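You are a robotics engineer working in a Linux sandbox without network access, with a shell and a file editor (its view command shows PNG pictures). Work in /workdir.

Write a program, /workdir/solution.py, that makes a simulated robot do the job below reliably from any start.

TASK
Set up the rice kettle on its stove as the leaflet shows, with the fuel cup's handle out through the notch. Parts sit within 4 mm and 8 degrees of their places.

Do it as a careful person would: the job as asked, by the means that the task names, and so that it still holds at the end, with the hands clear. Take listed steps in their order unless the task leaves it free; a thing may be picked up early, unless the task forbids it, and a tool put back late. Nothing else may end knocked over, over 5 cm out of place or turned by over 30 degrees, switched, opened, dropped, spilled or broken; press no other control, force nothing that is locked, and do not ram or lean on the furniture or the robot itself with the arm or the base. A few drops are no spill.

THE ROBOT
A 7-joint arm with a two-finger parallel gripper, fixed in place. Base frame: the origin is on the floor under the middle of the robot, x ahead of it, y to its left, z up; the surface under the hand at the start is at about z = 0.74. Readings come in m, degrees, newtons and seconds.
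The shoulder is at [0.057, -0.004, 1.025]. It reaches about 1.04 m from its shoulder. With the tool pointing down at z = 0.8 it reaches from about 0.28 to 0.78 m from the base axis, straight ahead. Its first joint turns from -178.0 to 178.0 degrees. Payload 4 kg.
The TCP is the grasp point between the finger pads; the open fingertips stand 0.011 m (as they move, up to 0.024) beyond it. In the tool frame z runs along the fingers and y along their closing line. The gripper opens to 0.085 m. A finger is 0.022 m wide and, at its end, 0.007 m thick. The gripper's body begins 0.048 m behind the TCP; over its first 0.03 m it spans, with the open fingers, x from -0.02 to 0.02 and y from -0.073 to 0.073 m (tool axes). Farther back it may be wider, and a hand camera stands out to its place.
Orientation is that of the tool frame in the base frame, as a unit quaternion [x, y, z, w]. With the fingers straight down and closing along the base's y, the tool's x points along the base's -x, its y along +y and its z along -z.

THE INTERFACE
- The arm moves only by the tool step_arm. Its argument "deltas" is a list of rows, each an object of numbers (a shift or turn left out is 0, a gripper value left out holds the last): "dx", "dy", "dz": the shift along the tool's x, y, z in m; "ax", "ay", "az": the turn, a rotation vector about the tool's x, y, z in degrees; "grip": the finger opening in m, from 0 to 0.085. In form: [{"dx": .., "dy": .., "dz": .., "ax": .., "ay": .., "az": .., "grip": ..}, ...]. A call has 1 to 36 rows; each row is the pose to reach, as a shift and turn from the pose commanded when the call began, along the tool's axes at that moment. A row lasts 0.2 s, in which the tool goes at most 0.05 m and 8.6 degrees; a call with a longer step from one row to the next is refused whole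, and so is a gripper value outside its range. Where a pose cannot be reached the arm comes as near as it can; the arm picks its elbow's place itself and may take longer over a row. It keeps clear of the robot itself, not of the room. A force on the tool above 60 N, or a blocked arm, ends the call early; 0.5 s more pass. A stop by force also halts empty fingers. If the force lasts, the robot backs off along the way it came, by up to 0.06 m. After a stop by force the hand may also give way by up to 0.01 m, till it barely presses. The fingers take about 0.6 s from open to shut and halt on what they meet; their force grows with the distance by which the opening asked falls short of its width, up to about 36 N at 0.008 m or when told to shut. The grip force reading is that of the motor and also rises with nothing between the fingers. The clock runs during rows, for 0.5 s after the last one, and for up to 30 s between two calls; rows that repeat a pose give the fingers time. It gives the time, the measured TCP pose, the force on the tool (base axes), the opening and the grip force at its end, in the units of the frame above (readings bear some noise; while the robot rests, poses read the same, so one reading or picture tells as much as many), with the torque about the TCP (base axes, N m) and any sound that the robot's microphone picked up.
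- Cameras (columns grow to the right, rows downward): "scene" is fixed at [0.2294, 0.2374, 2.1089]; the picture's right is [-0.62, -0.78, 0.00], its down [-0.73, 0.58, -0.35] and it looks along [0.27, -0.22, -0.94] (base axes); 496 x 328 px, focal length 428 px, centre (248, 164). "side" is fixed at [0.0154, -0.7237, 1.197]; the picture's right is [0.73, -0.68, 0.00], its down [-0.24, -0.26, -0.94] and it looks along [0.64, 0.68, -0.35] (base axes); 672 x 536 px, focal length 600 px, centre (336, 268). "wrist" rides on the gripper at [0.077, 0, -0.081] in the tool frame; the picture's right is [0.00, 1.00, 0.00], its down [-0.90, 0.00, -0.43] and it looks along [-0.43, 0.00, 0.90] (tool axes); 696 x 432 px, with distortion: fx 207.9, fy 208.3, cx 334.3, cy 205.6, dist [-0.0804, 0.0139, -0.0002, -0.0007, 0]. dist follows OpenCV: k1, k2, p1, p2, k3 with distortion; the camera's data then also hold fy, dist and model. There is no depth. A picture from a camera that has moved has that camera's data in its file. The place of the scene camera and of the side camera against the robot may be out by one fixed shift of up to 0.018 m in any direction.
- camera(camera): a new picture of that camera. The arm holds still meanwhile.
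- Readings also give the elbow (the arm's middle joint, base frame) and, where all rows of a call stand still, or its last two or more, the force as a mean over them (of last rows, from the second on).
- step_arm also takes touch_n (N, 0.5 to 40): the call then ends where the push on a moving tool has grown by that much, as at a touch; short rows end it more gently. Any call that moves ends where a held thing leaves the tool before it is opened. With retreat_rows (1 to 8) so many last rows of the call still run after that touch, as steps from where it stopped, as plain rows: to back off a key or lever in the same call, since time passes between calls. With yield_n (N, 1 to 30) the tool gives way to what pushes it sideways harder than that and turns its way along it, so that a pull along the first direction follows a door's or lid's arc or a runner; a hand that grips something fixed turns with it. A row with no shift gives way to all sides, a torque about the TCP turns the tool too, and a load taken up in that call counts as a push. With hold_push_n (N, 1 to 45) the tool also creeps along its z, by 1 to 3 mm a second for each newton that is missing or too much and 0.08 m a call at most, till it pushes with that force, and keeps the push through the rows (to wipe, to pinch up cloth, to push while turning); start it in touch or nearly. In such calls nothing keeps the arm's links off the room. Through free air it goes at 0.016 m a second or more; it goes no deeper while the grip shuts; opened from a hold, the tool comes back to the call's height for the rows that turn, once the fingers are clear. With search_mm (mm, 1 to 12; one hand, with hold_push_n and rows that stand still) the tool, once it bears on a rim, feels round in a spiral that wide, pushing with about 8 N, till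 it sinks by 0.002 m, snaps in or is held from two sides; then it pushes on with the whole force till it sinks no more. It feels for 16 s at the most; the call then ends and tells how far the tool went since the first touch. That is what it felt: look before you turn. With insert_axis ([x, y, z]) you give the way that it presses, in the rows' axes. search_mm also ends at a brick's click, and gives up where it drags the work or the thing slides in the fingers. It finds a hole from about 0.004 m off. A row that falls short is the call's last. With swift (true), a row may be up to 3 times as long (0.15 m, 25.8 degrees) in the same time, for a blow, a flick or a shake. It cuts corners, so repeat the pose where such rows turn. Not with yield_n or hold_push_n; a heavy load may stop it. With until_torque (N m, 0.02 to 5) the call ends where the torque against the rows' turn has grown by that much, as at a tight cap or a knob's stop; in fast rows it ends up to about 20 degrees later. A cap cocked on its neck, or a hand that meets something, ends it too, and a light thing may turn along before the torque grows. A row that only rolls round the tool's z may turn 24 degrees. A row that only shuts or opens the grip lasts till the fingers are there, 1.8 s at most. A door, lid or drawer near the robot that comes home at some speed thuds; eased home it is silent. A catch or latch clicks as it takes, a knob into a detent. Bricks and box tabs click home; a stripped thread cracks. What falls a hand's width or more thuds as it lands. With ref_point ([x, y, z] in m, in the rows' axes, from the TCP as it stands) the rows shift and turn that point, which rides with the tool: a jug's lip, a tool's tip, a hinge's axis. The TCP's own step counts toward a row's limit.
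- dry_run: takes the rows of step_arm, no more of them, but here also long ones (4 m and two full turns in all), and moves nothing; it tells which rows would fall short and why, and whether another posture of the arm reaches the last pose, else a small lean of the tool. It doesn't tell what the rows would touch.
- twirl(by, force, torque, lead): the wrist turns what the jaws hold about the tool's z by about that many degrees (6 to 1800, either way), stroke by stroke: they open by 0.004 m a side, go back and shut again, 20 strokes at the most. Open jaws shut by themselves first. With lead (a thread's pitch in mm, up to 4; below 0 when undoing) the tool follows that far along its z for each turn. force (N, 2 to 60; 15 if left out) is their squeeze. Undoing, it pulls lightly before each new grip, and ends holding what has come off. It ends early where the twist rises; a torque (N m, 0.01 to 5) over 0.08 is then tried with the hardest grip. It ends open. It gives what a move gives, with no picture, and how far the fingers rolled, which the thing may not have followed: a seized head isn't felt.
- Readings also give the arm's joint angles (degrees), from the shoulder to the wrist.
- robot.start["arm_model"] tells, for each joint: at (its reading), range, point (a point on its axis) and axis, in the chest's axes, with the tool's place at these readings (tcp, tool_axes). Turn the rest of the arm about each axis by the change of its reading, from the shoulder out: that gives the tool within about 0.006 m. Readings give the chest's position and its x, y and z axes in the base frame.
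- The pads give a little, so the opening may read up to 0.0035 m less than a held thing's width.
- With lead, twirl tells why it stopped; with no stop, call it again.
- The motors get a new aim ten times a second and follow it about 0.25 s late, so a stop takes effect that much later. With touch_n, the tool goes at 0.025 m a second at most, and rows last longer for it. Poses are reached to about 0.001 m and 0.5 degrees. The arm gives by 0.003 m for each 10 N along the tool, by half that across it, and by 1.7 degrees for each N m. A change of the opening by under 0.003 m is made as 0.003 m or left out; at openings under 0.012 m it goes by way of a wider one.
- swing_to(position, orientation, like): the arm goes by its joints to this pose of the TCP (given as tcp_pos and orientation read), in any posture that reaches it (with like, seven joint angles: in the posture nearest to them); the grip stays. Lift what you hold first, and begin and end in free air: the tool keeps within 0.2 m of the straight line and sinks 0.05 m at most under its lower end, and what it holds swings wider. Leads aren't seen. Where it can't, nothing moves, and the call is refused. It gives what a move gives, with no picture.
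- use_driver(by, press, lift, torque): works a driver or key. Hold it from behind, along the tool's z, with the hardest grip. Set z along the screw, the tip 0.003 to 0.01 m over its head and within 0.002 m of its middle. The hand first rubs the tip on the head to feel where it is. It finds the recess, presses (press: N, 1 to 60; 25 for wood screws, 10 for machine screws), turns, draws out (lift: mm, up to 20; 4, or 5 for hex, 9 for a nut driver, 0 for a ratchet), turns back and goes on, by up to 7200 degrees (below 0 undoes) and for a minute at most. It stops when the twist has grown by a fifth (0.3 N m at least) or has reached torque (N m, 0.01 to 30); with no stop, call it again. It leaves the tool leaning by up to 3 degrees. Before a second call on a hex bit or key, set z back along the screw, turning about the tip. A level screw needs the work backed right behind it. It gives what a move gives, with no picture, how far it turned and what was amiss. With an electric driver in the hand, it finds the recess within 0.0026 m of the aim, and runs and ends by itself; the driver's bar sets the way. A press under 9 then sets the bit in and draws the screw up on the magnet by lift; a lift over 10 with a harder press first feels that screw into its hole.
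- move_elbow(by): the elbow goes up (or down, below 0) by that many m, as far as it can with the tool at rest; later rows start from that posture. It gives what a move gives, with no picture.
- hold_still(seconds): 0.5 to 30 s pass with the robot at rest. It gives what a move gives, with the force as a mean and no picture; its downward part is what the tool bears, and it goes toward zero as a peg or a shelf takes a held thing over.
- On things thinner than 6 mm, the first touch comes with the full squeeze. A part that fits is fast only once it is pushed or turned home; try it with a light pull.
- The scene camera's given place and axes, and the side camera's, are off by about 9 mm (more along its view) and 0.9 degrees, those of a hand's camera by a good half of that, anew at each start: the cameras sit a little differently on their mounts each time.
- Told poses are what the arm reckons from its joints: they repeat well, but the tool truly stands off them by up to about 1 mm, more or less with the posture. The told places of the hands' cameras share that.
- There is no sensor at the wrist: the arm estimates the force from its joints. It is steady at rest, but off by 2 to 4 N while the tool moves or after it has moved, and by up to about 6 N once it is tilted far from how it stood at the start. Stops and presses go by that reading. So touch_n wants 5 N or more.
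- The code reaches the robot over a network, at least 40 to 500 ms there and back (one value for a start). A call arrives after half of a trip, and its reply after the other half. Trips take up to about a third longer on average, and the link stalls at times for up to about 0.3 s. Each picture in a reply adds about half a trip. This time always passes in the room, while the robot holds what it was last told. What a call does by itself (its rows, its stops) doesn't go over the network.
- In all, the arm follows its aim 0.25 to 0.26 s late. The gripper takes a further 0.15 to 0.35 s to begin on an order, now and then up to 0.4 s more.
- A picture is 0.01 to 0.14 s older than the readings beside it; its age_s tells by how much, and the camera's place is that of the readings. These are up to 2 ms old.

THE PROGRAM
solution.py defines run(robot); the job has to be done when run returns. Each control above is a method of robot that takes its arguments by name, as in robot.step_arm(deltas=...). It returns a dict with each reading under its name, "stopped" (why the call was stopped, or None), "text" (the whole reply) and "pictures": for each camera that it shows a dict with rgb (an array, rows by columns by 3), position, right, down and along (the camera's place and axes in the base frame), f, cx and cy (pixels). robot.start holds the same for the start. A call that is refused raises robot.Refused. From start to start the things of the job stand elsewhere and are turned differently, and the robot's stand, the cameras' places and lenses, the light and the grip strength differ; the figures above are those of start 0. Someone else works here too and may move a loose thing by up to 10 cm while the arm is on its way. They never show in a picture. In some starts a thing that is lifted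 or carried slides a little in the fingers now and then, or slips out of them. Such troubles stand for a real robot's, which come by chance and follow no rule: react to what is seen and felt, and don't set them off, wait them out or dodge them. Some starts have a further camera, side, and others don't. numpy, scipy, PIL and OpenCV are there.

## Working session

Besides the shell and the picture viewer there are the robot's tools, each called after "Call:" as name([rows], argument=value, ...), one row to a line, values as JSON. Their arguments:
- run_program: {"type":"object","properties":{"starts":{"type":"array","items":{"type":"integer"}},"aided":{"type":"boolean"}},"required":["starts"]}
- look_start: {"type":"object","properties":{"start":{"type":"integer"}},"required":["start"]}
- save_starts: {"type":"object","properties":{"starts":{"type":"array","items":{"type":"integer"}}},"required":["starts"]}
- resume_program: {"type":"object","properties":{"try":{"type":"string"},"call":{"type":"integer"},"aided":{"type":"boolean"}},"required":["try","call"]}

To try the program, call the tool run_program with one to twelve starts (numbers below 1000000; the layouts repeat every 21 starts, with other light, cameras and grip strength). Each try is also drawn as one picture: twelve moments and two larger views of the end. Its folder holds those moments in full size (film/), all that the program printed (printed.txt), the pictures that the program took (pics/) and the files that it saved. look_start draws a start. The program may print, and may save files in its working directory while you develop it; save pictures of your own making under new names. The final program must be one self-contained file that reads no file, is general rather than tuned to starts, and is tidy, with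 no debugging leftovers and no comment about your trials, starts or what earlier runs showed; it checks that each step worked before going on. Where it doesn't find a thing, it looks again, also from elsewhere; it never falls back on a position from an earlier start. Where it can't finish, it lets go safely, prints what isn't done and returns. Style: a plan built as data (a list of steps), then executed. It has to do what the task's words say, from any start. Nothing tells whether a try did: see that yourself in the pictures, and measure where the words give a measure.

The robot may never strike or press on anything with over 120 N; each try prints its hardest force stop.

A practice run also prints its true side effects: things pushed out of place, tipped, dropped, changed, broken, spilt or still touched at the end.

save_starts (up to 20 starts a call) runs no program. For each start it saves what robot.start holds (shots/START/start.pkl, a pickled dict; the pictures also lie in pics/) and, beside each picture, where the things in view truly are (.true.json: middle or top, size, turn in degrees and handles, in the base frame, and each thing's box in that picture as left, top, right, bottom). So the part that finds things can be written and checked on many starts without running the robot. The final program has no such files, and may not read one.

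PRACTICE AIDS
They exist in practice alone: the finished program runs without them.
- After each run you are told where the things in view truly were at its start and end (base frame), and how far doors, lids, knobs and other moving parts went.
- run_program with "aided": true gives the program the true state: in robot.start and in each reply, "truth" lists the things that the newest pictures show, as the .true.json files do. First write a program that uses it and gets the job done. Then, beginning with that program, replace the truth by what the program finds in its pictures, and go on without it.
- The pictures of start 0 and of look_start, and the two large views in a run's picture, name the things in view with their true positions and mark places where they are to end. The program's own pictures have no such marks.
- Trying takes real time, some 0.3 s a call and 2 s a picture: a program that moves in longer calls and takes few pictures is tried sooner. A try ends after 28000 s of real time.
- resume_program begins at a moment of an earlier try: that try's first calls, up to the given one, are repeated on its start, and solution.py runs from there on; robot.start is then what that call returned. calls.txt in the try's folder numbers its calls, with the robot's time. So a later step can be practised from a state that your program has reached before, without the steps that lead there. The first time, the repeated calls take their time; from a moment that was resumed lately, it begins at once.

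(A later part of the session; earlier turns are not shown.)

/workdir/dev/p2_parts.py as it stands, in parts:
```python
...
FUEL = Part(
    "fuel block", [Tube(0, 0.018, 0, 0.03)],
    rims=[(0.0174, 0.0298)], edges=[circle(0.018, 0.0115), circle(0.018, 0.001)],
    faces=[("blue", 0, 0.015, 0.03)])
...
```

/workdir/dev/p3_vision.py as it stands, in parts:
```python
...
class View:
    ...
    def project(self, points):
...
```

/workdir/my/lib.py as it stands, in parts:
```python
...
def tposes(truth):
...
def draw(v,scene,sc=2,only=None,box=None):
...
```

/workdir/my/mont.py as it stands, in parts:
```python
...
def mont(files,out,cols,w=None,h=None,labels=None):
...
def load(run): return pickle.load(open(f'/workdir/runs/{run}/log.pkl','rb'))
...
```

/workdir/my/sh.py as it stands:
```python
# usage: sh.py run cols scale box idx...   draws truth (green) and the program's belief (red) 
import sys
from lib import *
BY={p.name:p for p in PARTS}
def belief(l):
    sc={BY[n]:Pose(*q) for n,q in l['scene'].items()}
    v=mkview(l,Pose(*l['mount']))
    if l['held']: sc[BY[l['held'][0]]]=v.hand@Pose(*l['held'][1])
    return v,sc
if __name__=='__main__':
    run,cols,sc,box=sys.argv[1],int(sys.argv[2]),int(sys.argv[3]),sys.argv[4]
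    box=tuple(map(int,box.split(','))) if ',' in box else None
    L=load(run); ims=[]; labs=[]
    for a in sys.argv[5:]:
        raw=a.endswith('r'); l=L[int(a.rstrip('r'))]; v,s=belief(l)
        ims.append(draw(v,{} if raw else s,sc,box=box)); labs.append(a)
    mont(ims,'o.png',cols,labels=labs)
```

```bash
cd /workdir/my; python3 - <<'E'
from sh import *
ims=[];ms=[]
for run,idx in (('015_start29',(37,40,41)),('015_start22',None),('015_start26',None),('013_start19',None)):
    L=load(run)
    if idx is None: idx=[i for i,l in enumerate(L) if l['tag']=='inspect' or 'look_at_stack' in l['tag']][4:5]
    for i in idx:
        v,s=belief(L[i]); T=tposes(L[i]['truth']); c=v.project(T[FUEL]((0,0,0.015))); x,y=int(max(c[0]-40,0)),int(max(c[1]-40,0))
        ims.append(draw(v,{},3,box=(x,y,x+80,y+80)))
        m=np.clip((-v.tints[y:y+80,x:x+80,0])/0.6,0,1); ms.append(cv2.applyColorMap(cv2.resize((m*255).astype(np.uint8),None,fx=3,fy=3,interpolation=0),cv2.COLORMAP_JET))
mont(ims+ms,'o.png',len(ims))
E
```

```text
(no output)
```

View /workdir/my/o.png

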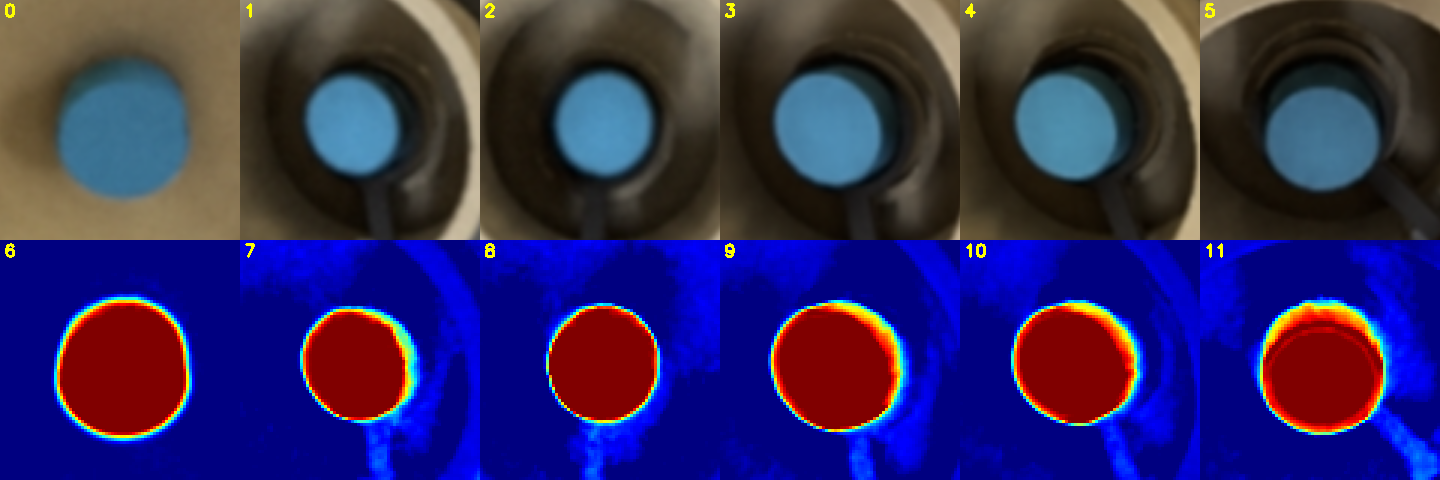

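```bash
cd /workdir/dev; ls -la; wc -l p*.py; cat build.sh; ls /workdir/runs | tail -20
```

```text
total 112
drwxr-xr-x 2 agent agent  4096 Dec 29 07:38 .
drwxr-xr-x 8 agent agent  4096 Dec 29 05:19 ..
-rw-r--r-- 1 agent agent  2607 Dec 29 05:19 base.py
-rwxr-xr-x 1 agent agent   227 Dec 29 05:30 build.sh
-rw-r--r-- 1 agent agent  5507 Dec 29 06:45 dbg.py
-rw-r--r-- 1 agent agent   236 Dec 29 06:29 ed.py
-rw-r--r-- 1 agent agent     2 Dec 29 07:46 exp.json
-rw-r--r-- 1 agent agent  5615 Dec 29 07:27 p1_geometry.py
-rw-r--r-- 1 agent agent  5819 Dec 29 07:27 p2_parts.py
-rw-r--r-- 1 agent agent 15545 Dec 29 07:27 p3_vision.py
-rw-r--r-- 1 agent agent  9307 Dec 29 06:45 p4_arm.py
-rw-r--r-- 1 agent agent 26240 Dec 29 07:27 p5_job.py
-rw-r--r-- 1 agent agent   512 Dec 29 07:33 x1.py
-rw-r--r-- 1 agent agent  1856 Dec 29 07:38 x2.py
  163 p1_geometry.py
  111 p2_parts.py
  314 p3_vision.py
  220 p4_arm.py
  541 p5_job.py
 1349 total
#!/bin/bash
cd /workdir/dev
if [ "$1" = final ]; then cat p[1-9]_*.py > ../solution.py; else cat p[1-9]_*.py dbg.py $1 > ../solution.py; fi
python3 -c "import ast;ast.parse(open('../solution.py').read())"; wc -l ../solution.py
014_start25
015_start21
015_start22
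015_start23
015_start24
015_start26
015_start27
015_start28
015_start29
015_start30
015_start31
015_start32
015_start33
016_start29
017_start22
018_start22
019_start22
020_start22
021_start22
022_start22
```

```bash
cd /workdir/dev; cat p1_geometry.py p2_parts.py
```

```text
"""Sets up the rice kettle set in the leaflet's order: stove, fuel cup, fuel, ring, kettle, steamer, lid.

The parts are found by fitting their known shapes to the hand camera's pictures.  Each is measured
before it is gripped, again in the hand just over its seat, and once more after it is let go.
Lengths are in metres and angles in degrees.
"""
from contextlib import suppress
from dataclasses import dataclass
from functools import lru_cache
from itertools import product, takewhile

import cv2
import numpy as np
from scipy.spatial.transform import Rotation

TABLE_Z = 0.74
UP = np.array([0.0, 0.0, 1.0])


# ------------------------------------------------------------------------------------------ geometry

def rot(vector):
    return Rotation.from_rotvec(vector, degrees=True).as_matrix()


def rotvec(matrix):
    return Rotation.from_matrix(matrix).as_rotvec(degrees=True)


def heading(yaw):
    return np.array([np.cos(np.radians(yaw)), np.sin(np.radians(yaw)), 0.0])


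def bearing(vector):
    return np.degrees(np.arctan2(vector[1], vector[0]))


def wrap(angle, period=360.0):
    return (angle + period / 2) % period - period / 2


def norm(vectors):
    return np.linalg.norm(vectors, axis=-1)


class Pose:
    """A frame: rotation matrix R and origin p.  Calling it carries points out of the frame."""

    def __init__(self, p=(0.0, 0.0, 0.0), R=np.eye(3)):
        self.p, self.R = np.array(p, float), R

    @classmethod
    def upright(cls, p, yaw=0.0):
        return cls(p, rot(yaw * UP))

    @classmethod
    def of_step(cls, step):
        return cls(step[:3], rot(step[3:]))

    def __call__(self, points):
        return np.asarray(points) @ self.R.T + self.p

    def __matmul__(self, other):
        R = self.R @ other.R
        return Pose(self(other.p), 1.5 * R - 0.5 * R @ R.T @ R)  # keeps R orthonormal over long chains

    def __add__(self, shift):
        return Pose(self.p + shift, self.R)

    @property
    def inverse(self):
        return Pose(-self.p @ self.R, self.R.T)

    @property
    def yaw(self):
        return bearing((self.R[0, 0] + self.R[1, 1], self.R[1, 0] - self.R[0, 1]))

    @property
    def tilt(self):
        return np.degrees(np.arccos(np.clip(self.R[2, 2], -1, 1)))


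def slab_span(start, way, low, high):
    """The stretch of the parameter over which start + t * way lies between low and high."""
    way = np.where(np.abs(way) < 1e-9, 1e-9, way)
    first, second = (low - start) / way, (high - start) / way
    return np.minimum(first, second), np.maximum(first, second)


@dataclass
class Tube:
    """A solid round the z axis; a disc where the bore is 0."""
    bore: float
    radius: float
    foot: float
    top: float

    def blocks(self, points, eye, pad):
        way = eye - points
        enter, leave = slab_span(points[:, 2], way[:, 2], self.foot - pad, self.top + pad)
        enter, leave = np.maximum(enter, 0), np.minimum(leave, 1)
        flat, along = points[:, :2], way[:, :2]
        closest = np.clip(-(flat * along).sum(1) / ((along ** 2).sum(1) + 1e-12), enter, leave)
        near, first, last = (norm(flat + t[:, None] * along) for t in (closest, enter, leave))
        return (enter < leave) & (near < self.radius + pad) & (np.maximum(first, last) > self.bore - pad)

    def distance(self, points):
        r, z = norm(points[:, :2]), points[:, 2]
        across = np.maximum(r - self.radius, self.bore - r) if self.bore else r - self.radius
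        gaps = np.c_[across, np.maximum(z - self.top, self.foot - z)]
        return norm(np.maximum(gaps, 0)) + np.minimum(gaps.max(1), 0)

    def skin(self, spacing):
        levels = np.linspace(self.foot, self.top, 2 + int((self.top - self.foot) / spacing))
        return np.vstack([circle(self.radius, z, spacing=spacing)[:, :3] for z in levels])


class Box:
    """A solid given by its extents along x, y and z."""

    def __init__(self, x, y, z):
        self.low, self.high = np.sort([x, y, z]).T

    def blocks(self, points, eye, pad):
        enter, leave = slab_span(points, eye - points, self.low - pad, self.high + pad)
        return np.maximum(enter.max(1), 0) < np.minimum(leave.min(1), 1)

    def distance(self, points):
        gaps = np.maximum(self.low - points, points - self.high)
        return norm(np.maximum(gaps, 0)) + np.minimum(gaps.max(1), 0)

    def skin(self, spacing):
        axes = [np.linspace(a, b, 2 + int((b - a) / spacing)) for a, b in zip(self.low, self.high)]
        points = np.stack(np.meshgrid(*axes), -1).reshape(-1, 3)
        return points[self.distance(points) > -1e-6]


def circle(radius, z, gap=0.0, spacing=0.003):
    """Edge points and their tangents round the z axis, leaving out `gap` degrees to either side of x."""
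    count = max(12, int(2 * np.pi * radius / spacing))
    angles = (np.arange(count) + 0.5) * 2 * np.pi / count - np.pi
    angles = angles[np.abs(angles) > np.radians(gap)]
    c, s = np.cos(angles), np.sin(angles)
    return np.c_[radius * c, radius * s, z + 0 * c, -s, c, 0 * c]


def line(start, end, spacing=0.003):
    """Edge points and their tangents along a straight edge."""
    start, way = np.array(start), np.subtract(end, start)
    count = max(3, int(norm(way) / spacing))
    points = start + np.linspace(0, 1, count + 2)[1:-1, None] * way
    return np.c_[points, np.tile(way / norm(way), (count, 1))]


def outline(x, y, z):
    corners = [(x[0], y[0], z), (x[1], y[0], z), (x[1], y[1], z), (x[0], y[1], z)]
    return np.vstack([line(corners[i - 1], corners[i]) for i in range(4)])


def mirrored(edge):
    return np.vstack([edge, edge * [1, -1, 1, 1, -1, 1]])


# ------------------------------------------------------------------------------------------ the parts
# A part's frame stands at the middle of its foot, with x toward the front of the finished set.

@dataclass(eq=False)
class Part:
    name: str
    solids: list
    rims: list           # (radius, height) of the round edges that show from above
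    edges: list          # further edges
    faces: list          # (colour, inner radius, outer radius, height) of what shows from above
    period: float = 0.0  # the turn after which it looks the same; 0 for a round part
    gap: float = 0.0     # half the angle over which the rims are broken at the front
    blanks: tuple = ()   # lines along which no edge shows

    def __post_init__(self):
        rims = [circle(radius, z, self.gap, min(0.003, radius / 6)) for radius, z in self.rims]
        self.points, self.tangents = np.hsplit(np.vstack(rims + self.edges), 2)
        self.traces = np.vstack(rims + self.edges + list(self.blanks))
        self.skin = np.vstack([solid.skin(0.012) for solid in self.solids])
        self.height = self.skin[:, 2].max()
        self.radius = max(solid.radius for solid in self.solids if isinstance(solid, Tube))

    def distance(self, points):
        return np.min([solid.distance(points) for solid in self.solids], axis=0)


SLAB = Part(
    "slab", [Tube(0, 0.078, 0, 0.012), Tube(0.0595, 0.078, 0.012, 0.019)],
    rims=[(0.0777, 0.019), (0.0594, 0.019)], edges=[circle(0.0777, 0.002)],
    faces=[("slate", 0, 0.074, 0.019)])
STOVE = Part(
    "stove", [Tube(0, 0.058, 0, 0.008), Tube(0.05, 0.058, 0.008, 0.08)],
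    rims=[(0.0578, 0.08), (0.0502, 0.08)],
    edges=[circle(0.058, 0.002), mirrored(line((0.049, 0.0097, 0.08), (0.057, 0.0109, 0.08), spacing=0.0007)),
           mirrored(line((0.049, 0.0097, 0.02), (0.049, 0.0097, 0.08))),
           mirrored(line((0.057, 0.0109, 0.02), (0.057, 0.0109, 0.08)))],
    faces=[("clay", 0.052, 0.056, 0.08)], period=360, gap=13,
    blanks=[line((x, -0.007, 0.08), (x, 0.007, 0.08), spacing=0.0007) for x in (0.05, 0.0576)])
CUP = Part(
    "fuel cup", [Tube(0, 0.024, 0, 0.008), Tube(0.0205, 0.024, 0.008, 0.023),
                 Box((0.024, 0.061), (-0.005, 0.005), (0.014, 0.02)),
                 Box((0.061, 0.094), (-0.007, 0.007), (0.013, 0.027))],
    rims=[(0.024, 0.0225)],
    edges=[circle(0.0237, 0.002, gap=15), mirrored(line((0.026, 0.005, 0.019), (0.06, 0.005, 0.019))),
           outline((0.061, 0.094), (-0.007, 0.007), 0.0252),
           line((0.094, -0.004, 0.0252), (0.094, 0.004, 0.0252), spacing=0.001)],
    faces=[("iron", 0, 0.021, 0.023)], period=360, gap=15)
FUEL = Part(
    "fuel block", [Tube(0, 0.018, 0, 0.03)],
    rims=[(0.0174, 0.0298)], edges=[circle(0.018, 0.0115), circle(0.018, 0.001)],
    faces=[("blue", 0, 0.015, 0.03)])
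RING = Part(
    "ring", [Tube(0.045, 0.049, 0, 0.008), Tube(0.045, 0.061, 0.008, 0.018)],
    rims=[(0.0609, 0.018), (0.0462, 0.018)], edges=[circle(0.0607, 0.0085), circle(0.045, 0)],
    faces=[("iron", 0.048, 0.058, 0.018)])
KETTLE = Part(
    "kettle", [Tube(0, 0.03, 0, 0.005), Tube(0.03, 0.04, 0.005, 0.03), Tube(0.04, 0.058, 0.03, 0.033),
               Tube(0.043, 0.046, 0.033, 0.072)],
    rims=[(0.046, 0.072), (0.0428, 0.072), (0.0583, 0.0327)], edges=[],
    faces=[("steel", 0, 0.044, 0.072), ("steel", 0.047, 0.055, 0.033)])
STEAMER = Part(
    "steamer", [Tube(0, 0.041, 0, 0.003), Tube(0, 0.003, 0.003, 0.016), Tube(0, 0.008, 0.016, 0.03)],
    rims=[(0.0411, 0.003), (0.0077, 0.029)], edges=[],
    faces=[("polished", 0.016, 0.038, 0.003), ("wood", 0, 0.005, 0.027)])
LID = Part(
    "lid", [Tube(0, 0.041, 0, 0.006), Tube(0, 0.053, 0.006, 0.018),
            Box((0.012, 0.024), (-0.047, 0.047), (0.018, 0.042)),
            Box((-0.024, -0.012), (-0.047, 0.047), (0.018, 0.042))],
    rims=[(0.053, 0.0185)],
    edges=[circle(0.053, 0.006), outline((0.012, 0.024), (-0.047, 0.047), 0.0402),
           outline((-0.024, -0.012), (-0.047, 0.047), 0.0402)],
    faces=[("wood", 0, 0.049, 0.025)], period=180)
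PARTS = [SLAB, FUEL, LID, RING, CUP, KETTLE, STOVE, STEAMER]

# Mean and spread of log(red / green), log(blue / green) and log(green), all relative to the table top.
COLOURS = {
    "table": ((0.0, -0.01, 0.0), (0.06, 0.08, 0.6)),
    "paper": ((-0.12, 0.32, 0.1), (0.08, 0.1, 0.35)),
    "slate": ((-0.13, 0.32, -0.65), (0.09, 0.11, 0.45)),
    "clay": ((-0.05, 0.11, 0.1), (0.07, 0.11, 0.5)),
    "iron": ((-0.07, 0.2, -1.7), (0.14, 0.24, 0.6)),
    "blue": ((-0.7, 0.54, -0.1), (0.3, 0.25, 0.8)),
    "steel": ((-0.07, 0.2, -0.9), (0.1, 0.16, 0.7)),
    "polished": ((-0.04, 0.15, -0.3), (0.1, 0.16, 0.8)),
    "wood": ((0.2, -0.12, -0.65), (0.1, 0.13, 0.6)),
}


# ------------------------------------------------------------------------------------------ the hand

def fingertip(opening):
    """How far the fingertips stand beyond the TCP; they swing forward as the jaws shut."""
    return np.sqrt(0.057 ** 2 - (opening / 2 - 0.0055) ** 2) - 0.0328


def finger_boxes(opening):
    half, tip = opening / 2, fingertip(opening)
    boxes = [Box((-0.02, 0.02), (-0.04, 0.04), (-0.08, -0.048))]
    for side in (1, -1):
        boxes += [Box((-0.011, 0.011), (side * half, side * (half + 0.007)), (tip - 0.006, tip)),
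                  Box((-0.011, 0.011), (side * half, side * (half + 0.014)), (tip - 0.043, tip - 0.006)),
                  Box((-0.018, 0.018), (side * half, side * (half + 0.036)), (tip - 0.058, tip - 0.043)),
                  Box((-0.02, 0.02), (side * min(half, 0.025), side * (0.063 + 0.3 * half)), (-0.09, tip - 0.058))]
    return boxes


WRIST_BOXES = [Box((-0.053, 0.04), (-0.04, 0.04), (-0.13, -0.078)),
               Box((0.04, 0.1), (-0.018, 0.018), (-0.115, -0.07)),
               Box((-0.046, 0.083), (-0.047, 0.047), (-0.2, -0.128))]
```

```bash
cd /workdir/dev; cat p3_vision.py
```

```text
# ------------------------------------------------------------------------------------------ vision

CELL = 0.0025
TABLE_GRID = np.stack(np.meshgrid(np.arange(0.2, 1.02, CELL), np.arange(-0.7, 0.78, CELL), [0.0], indexing="ij"), -1)[:, :, 0]

# How far a pose may be from its guess: shifts along and turns about x, y and z.
AT_REST = np.array([0.01, 0.01, 0.0001, 0.05, 0.05, 10.0])
UNMOVED = np.array([0.003, 0.003, 0.0001, 0.05, 0.05, 1.0])
UNSETTLED = np.array([0.004, 0.004, 0.003, 2.5, 2.5, 4.0])
IN_HAND = np.array([0.002, 0.001, 0.002, 1.5, 2.0, 2.0])
MOUNT = np.array([0.005, 0.005, 0.005, 0.6, 0.6, 0.6])


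class View:
    """A picture of the hand camera.  `mount` is the camera's true frame in its told frame."""

    def __init__(self, picture, hand, opening, mount):
        u, _, vt = np.linalg.svd(np.c_[picture["right"], picture["down"], picture["along"]])
        self.told, self.hand, self.mount = Pose(picture["position"], u @ vt), hand, mount
        self.focal = np.array([picture["f"], picture.get("fy", picture["f"])])
        self.centre = np.array([picture["cx"], picture["cy"]])
        self.distortion = picture.get("dist", np.zeros(5))
        self.rgb = cv2.GaussianBlur(np.asarray(picture["rgb"], np.float32), (0, 0), 0.7)
        self.free = self._free_of_fingers(opening)
        self.tints = self._tints()
        gx, gy = (cv2.Sobel(self.rgb, cv2.CV_32F, *order, scale=1 / 8) for order in ((1, 0), (0, 1)))
        level = cv2.blur(self.rgb.mean(2), (5, 5))[..., None] + 60
        self.slopes = np.dstack([(gx * gx).sum(2), (gx * gy).sum(2), (gy * gy).sum(2)]) / level ** 2

    @property
    def camera(self):
        return self.told @ self.mount

    def project(self, points):
        local = self.camera.inverse(points)
        depth = np.maximum(local[..., 2], 1e-3)
        x, y = local[..., 0] / depth, local[..., 1] / depth
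        k1, k2, p1, p2, k3 = self.distortion
        r2 = x * x + y * y
        gain = 1 + r2 * (k1 + r2 * (k2 + r2 * k3))
        bent = np.stack([x * gain + 2 * p1 * x * y + p2 * (r2 + 2 * x * x),
                         y * gain + 2 * p2 * x * y + p1 * (r2 + 2 * y * y)], -1)
        return np.clip(bent * self.focal + self.centre, -5000, 5000)

    def _free_of_fingers(self, opening):
        free = np.zeros(self.rgb.shape[:2], np.uint8)
        free[2:-2, 2:-2] = 1
        for box in finger_boxes(opening):
            pixels = self.project(self.hand(box.skin(0.03)))
            cv2.fillConvexPoly(free, cv2.convexHull(pixels.round().astype(np.int32)), 0)
        return cv2.erode(free, np.ones((9, 9), np.uint8)).astype(np.float32)

    def _tints(self):
        red, green, blue = np.moveaxis(np.log(self.rgb + 8), -1, 0)
        tints = np.dstack([red - green, blue - green, green])
        table = (TABLE_GRID[::5, ::5] + TABLE_Z * UP).reshape(-1, 3)
        table = table[(table[:, 0] < 0.8) & (np.abs(table[:, 1]) < 0.55)]
        samples = self.sample(tints, self.project(table[self.sees(table, {})]))
        return tints - np.median(samples[samples[:, 1] <= np.percentile(samples[:, 1], 80)], axis=0)

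    @staticmethod
    def sample(image, pixels):
        shape = pixels.shape[:-1] + image.shape[2:]
        if not pixels.size:
            return np.zeros(shape)
        rows = pixels.astype(np.float32).reshape(-1, *pixels.shape[-2:])
        return cv2.remap(image, rows, None, cv2.INTER_LINEAR).reshape(shape)

    def likeness(self, colour, pixels):
        mean, spread = COLOURS[colour]
        return np.exp(-0.5 * (((self.sample(self.tints, pixels) - mean) / spread) ** 2).sum(-1))

    def sees(self, points, scene, own=None):
        """Which points are in the picture, and hidden neither by the fingers nor by a part of the scene."""
        seen = self.sample(self.free, self.project(points)) > 0.99
        for part, pose in scene.items():
            local, eye = pose.inverse(points), pose.inverse(self.camera.p)
            for solid in part.solids:
                seen &= ~solid.blocks(local, eye, -0.0008 if part is own else 0.0003)
        return seen

    def normals(self, points, tangents):
        pixels = self.project(points)
        along = self.project(points + 0.001 * tangents) - pixels
        return pixels, along[..., ::-1] * [1, -1] / (norm(along)[..., None] + 1e-9)

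    def edginess(self, pixels, normals):
        """From 0 to 1, how clearly the picture has an edge across each normal."""
        xx, xy, yy = np.moveaxis(self.sample(self.slopes, pixels), -1, 0)
        nx, ny = np.moveaxis(normals, -1, 0)
        across = np.maximum(xx * nx * nx + 2 * xy * nx * ny + yy * ny * ny, 0)
        slope = np.sqrt(across)
        return slope / (slope + 0.015) * (across / (xx + yy + 4e-5)) ** 3

    def match(self, part, pose, scene, reach):
        """Pairs the part's visible edge points with the picture's edges up to `reach` pixels away."""
        points = pose(part.points)
        seen = self.sees(points, {**scene, part: pose}, own=part)
        pixels, normals = self.normals(points[seen], part.tangents[seen] @ pose.R.T)
        offsets = np.arange(-reach - 1, reach + 1.01, 0.25)
        profiles = sum(self.sample(self.rgb, (pixels + side * normals[:, ::-1] * [1, -1])[:, None]
                                   + offsets[:, None] * normals[:, None]) for side in (-1, 0, 1)) / 3
        steps, offsets = norm(profiles[:, 6:] - profiles[:, :-6]), offsets[3:-3]
        before, here, after, offsets = steps[:, :-2], steps[:, 1:-1], steps[:, 2:], offsets[1:-1]
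        peaks = here * (here >= before) * (here >= after) * np.exp(-0.5 * (offsets / reach) ** 2)
        best = np.arange(len(pixels)), peaks.argmax(1)
        fine = (before - after)[best] / np.minimum((before - 2 * here + after)[best], -1e-6) / 8
        found = pixels + (offsets[best[1]] + np.clip(fine, -0.25, 0.25))[:, None] * normals
        weights = (peaks[best] > 0) * self.edginess(found, normals)
        return Match(self, part.points[seen], found, normals, weights)


@dataclass
class Match:
    view: View
    points: np.ndarray
    found: np.ndarray
    normals: np.ndarray
    weights: np.ndarray

    def misses(self, pose):
        return ((self.view.project(pose(self.points)) - self.found) * self.normals).sum(1)

    def support(self, pose):
        return (self.weights * np.exp(-0.5 * self.misses(pose) ** 2)).sum()


def solve(misses, weights, step, spread, tolerance):
    """Robust least squares on pixel misses, for a step that is expected within about `spread` of zero."""
    for _ in range(3):
        errors = misses(step)
        slopes = np.array([misses(step + nudge) - errors for nudge in np.diag(spread / 100)]).T * 100
        weighted = slopes.T * weights / (1 + (errors / tolerance) ** 2) / 4
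        step = step - spread * np.linalg.solve(weighted @ slopes + np.eye(len(step)), weighted @ errors + step / spread)
    return step


@dataclass
class Sighting:
    pose: Pose
    quality: float  # from 0 to 1, how well the edges agree with the pictures
    shown: float    # the share of the part's edges that was in sight

    @property
    def sure(self):
        return self.quality > 0.35 and self.shown > 0.12


def without(scene, *parts):
    return {part: pose for part, pose in scene.items() if part not in parts}


def judge(views, part, pose, scene):
    matches = [view.match(part, pose, scene, 1.5) for view in views]
    count = sum(len(match.points) for match in matches)
    return Sighting(pose, sum(match.support(pose) for match in matches) / max(count, 1),
                    count / len(part.points) / len(views))


def colour_match(view, part, pose, scene):
    """From 0 to 1, how well the faces of an upright part have their colours."""
    likeness = []
    for colour, inner, outer, z in part.faces:
        points = pose(np.vstack([circle(r, z)[:, :3] for r in np.linspace(inner, outer, 4)]))
        seen = view.sees(points, without(scene, part))
        if seen.sum() > 5:
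            likeness.append(view.likeness(colour, view.project(points[seen])).mean())
    return min(1.0, np.mean(likeness) / 0.4) if likeness else 1.0


def fit_group(views, group, scene, spread, pivot):
    """Settles the edges of a rigid group of parts on the pictures', moving the group in the frame `pivot`."""
    def posed(step):
        motion = pivot @ Pose.of_step(step) @ pivot.inverse
        return {part: motion @ pose for part, pose in group.items()}

    def misses(step):
        poses = posed(step)
        return np.concatenate([match.misses(poses[part]) for part, match in matches])

    step = np.zeros(6)
    for reach in (3, 2, 1.5):
        now = {**scene, **posed(step)}
        matches = [(part, view.match(part, now[part], now, reach)) for part, view in product(group, views)]
        step = solve(misses, np.concatenate([match.weights for _, match in matches]), step, spread, reach / 3)
    return posed(step)


def fit(views, part, guess, scene, spread, pivot=None):
    return judge(views, part, fit_group(views, {part: guess}, scene, spread, pivot or guess)[part], scene)


def grid(reach, step):
    ticks = np.arange(-reach, reach + step / 2, step)
    return np.array(list(product(ticks, ticks, [0.0])))


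def overlay(view, part, pose, shifts, scene):
    """How well the part's edges lie on the picture's and its blanks do not, for each of the shifts."""
    points, tangents = pose(part.traces[:, :3]), part.traces[:, 3:] @ pose.R.T
    seen = view.sees(points, {**scene, part: pose}, own=part)
    pixels, normals = view.normals(points[seen] + shifts[:, None], tangents[seen])
    return (view.edginess(pixels, normals) - 0.25) @ np.where(np.flatnonzero(seen) < len(part.points), 1.0, -1.0)


def best_overlay(views, part, poses, shifts, scene, handicap=0.0):
    scores = np.array([sum(overlay(view, part, pose, shifts, scene) for view in views) for pose in poses])
    pose, shift = np.unravel_index((scores * (1 - handicap)).argmax(), scores.shape)
    return poses[pose] + shifts[shift]


def best_upright(views, part, guess, scene, reach):
    """The best overlay within `reach` of the guess, turned any way about the part's own axis."""
    pose = best_overlay(views, part, [guess], grid(reach, 0.00125), scene)
    if not part.period:
        return pose
    turns = [pose @ Pose(R=rot(yaw * UP)) for yaw in np.arange(0, part.period, 2.5)]
    return best_overlay(views, part, turns, grid(0.001, 0.001), scene)


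def find_near(view, part, guess, scene, reach=0.01):
    return fit([view], part, best_upright([view], part, guess, scene, reach), scene, AT_REST)


def find_in_hand(view, part, expected):
    """Looks for a held part that may have slid or swung between the pads."""
    pads = view.hand @ Pose((0, 0, 0.015))
    first = fit([view], part, expected, {}, IN_HAND, pads)
    swings = np.arange(-15, 16, 1.5) if part is CUP else np.arange(-4, 5, 2)
    slides = np.arange(-0.002, 0.0221, 0.001)
    poses = [pads @ Pose(R=rot((0, swing, 0))) @ pads.inverse @ expected for swing in swings]
    handicap = np.abs(swings)[:, None] / 100 + np.abs(slides) * 8
    slid = best_overlay([view], part, poses, -slides[:, None] * UP, {}, handicap)
    second = fit([view], part, slid, {}, IN_HAND, pads)
    return second if second.quality > first.quality + 0.05 else first


def find_seated(views, part, seated, scene):
    """Looks for a part near its seated pose; it counts as hung up on one side only where that fits clearly better."""
    level = fit(views, part, best_upright(views, part, seated, scene, 0.00625), scene, AT_REST / 3)
    poses = [Pose(seated.p + np.sin(np.radians(tilt)) * part.radius * UP, rot(tilt * heading(way)) @ seated.R)
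             for tilt, way in product((3.5, 7, 11), range(0, 360, 45))]
    guesses = [level.pose, best_overlay(views, part, poses, grid(0.006, 0.0015), scene)]
    askew = max((fit(views, part, guess, scene, UNSETTLED) for guess in guesses), key=lambda seen: seen.quality)
    return askew if askew.quality > level.quality + 0.07 else level


def likely_places(view, part, foot, count=4):
    """Where on a level at height `foot` the part's rims and colours show best."""
    ticks = np.arange(-33, 34) * CELL
    across, along = np.meshgrid(ticks, ticks)
    radii, angles = np.hypot(along, across), 2 * np.arctan2(across, along)

    def gather(image, band, factor=1.0):
        return cv2.filter2D(image.astype(np.float32), -1, (band * factor / band.sum()).astype(np.float32))

    rims, colours = [], []
    for radius, z in part.rims:
        pixels = view.project(TABLE_GRID + (foot + z) * UP)
        flat = view.sample(view.rgb, pixels)
        gx, gy = np.gradient(flat / (flat.mean(2, keepdims=True) + 60) ** 0.5, axis=(0, 1))
        cos, sin, size = (gx * gx - gy * gy).sum(2), 2 * (gx * gy).sum(2), np.sqrt((gx * gx + gy * gy).sum(2))
        gain = view.sample(view.free, pixels) / (size + 0.5) / (size + 1e-6)
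        band = np.exp(-0.5 * ((radii - radius) / CELL * 1.5) ** 2)
        rims.append(gather(cos * gain, band, np.cos(angles)) + gather(sin * gain, band, np.sin(angles)))
    for colour, inner, outer, z in part.faces:
        pixels = view.project(TABLE_GRID + (foot + z) * UP)
        likeness = view.likeness(colour, pixels) * view.sample(view.free, pixels)
        colours.append(gather(likeness, (radii >= inner) & (radii <= outer)))
    score = np.maximum(np.mean(rims, axis=0), 0) * np.mean(colours, axis=0)
    peaks = np.argwhere((score == cv2.dilate(score, np.ones((9, 9)))) & (score > 0.04))
    peaks = peaks[np.argsort(-score[tuple(peaks.T)])]
    return [TABLE_GRID[tuple(peak)] + foot * UP for peak in peaks[:count]]


def find_leaflet(view):
    """The middle of the leaflet's lower edge, with x pointing to the front, and how clearly it shows."""
    yaws, along = np.arange(150, 210, 0.5), np.linspace(-0.2, 0.2, 21)
    pixels = view.project(TABLE_GRID + TABLE_Z * UP)
    paper, table = (cv2.blur(view.likeness(colour, pixels) * view.sample(view.free, pixels), (3, 3))
                    for colour in ("paper", "table"))
    edge = np.roll(paper, -2, 0) * np.roll(table, 3, 0)
    middles = TABLE_GRID[:, ::4].reshape(-1, 3)
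    middles = middles[(middles[:, 0] > 0.7) & (np.abs(middles[:, 1]) < 0.35)]
    scores = []
    for yaw in yaws:
        cells = (middles[:, None] + along[:, None] * heading(yaw + 90) - TABLE_GRID[0, 0]) / CELL
        scores.append(view.sample(edge.astype(np.float32), cells[..., 1::-1]).mean(1))
    yaw, middle = np.unravel_index(np.argmax(scores), (len(yaws), len(middles)))
    return np.max(scores), Pose.upright(middles[middle] + TABLE_Z * UP, yaws[yaw])


def calibrate(views, mount, slab):
    """Corrects the camera's mount until the slab stands at one place in all the views; returns that place."""
    def apply(step):
        corrected = Pose.of_step(step[:6])
        mount.p, mount.R = corrected.p, corrected.R
        return slab + step[6:]

    def misses(step):
        pose = apply(step)
        return np.concatenate([match.misses(pose) for match in matches])

    step, spread = np.zeros(9), np.r_[MOUNT, 0.01, 0.01, 0.0005]
    starts = [find_near(view, SLAB, slab, {}, 0.02).pose for view in views]
    for reach in (3, 2, 1.5, 1.5):
        matches = [view.match(SLAB, pose, {}, reach) for view, pose in zip(views, starts)]
        weights = np.concatenate([match.weights for match in matches])
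        for tolerance in (10 * reach, reach / 3) if not step.any() else (reach / 3,):
            step = solve(misses, weights, step, spread, tolerance)
        starts = [apply(step)] * len(views)
    return starts[0]
```

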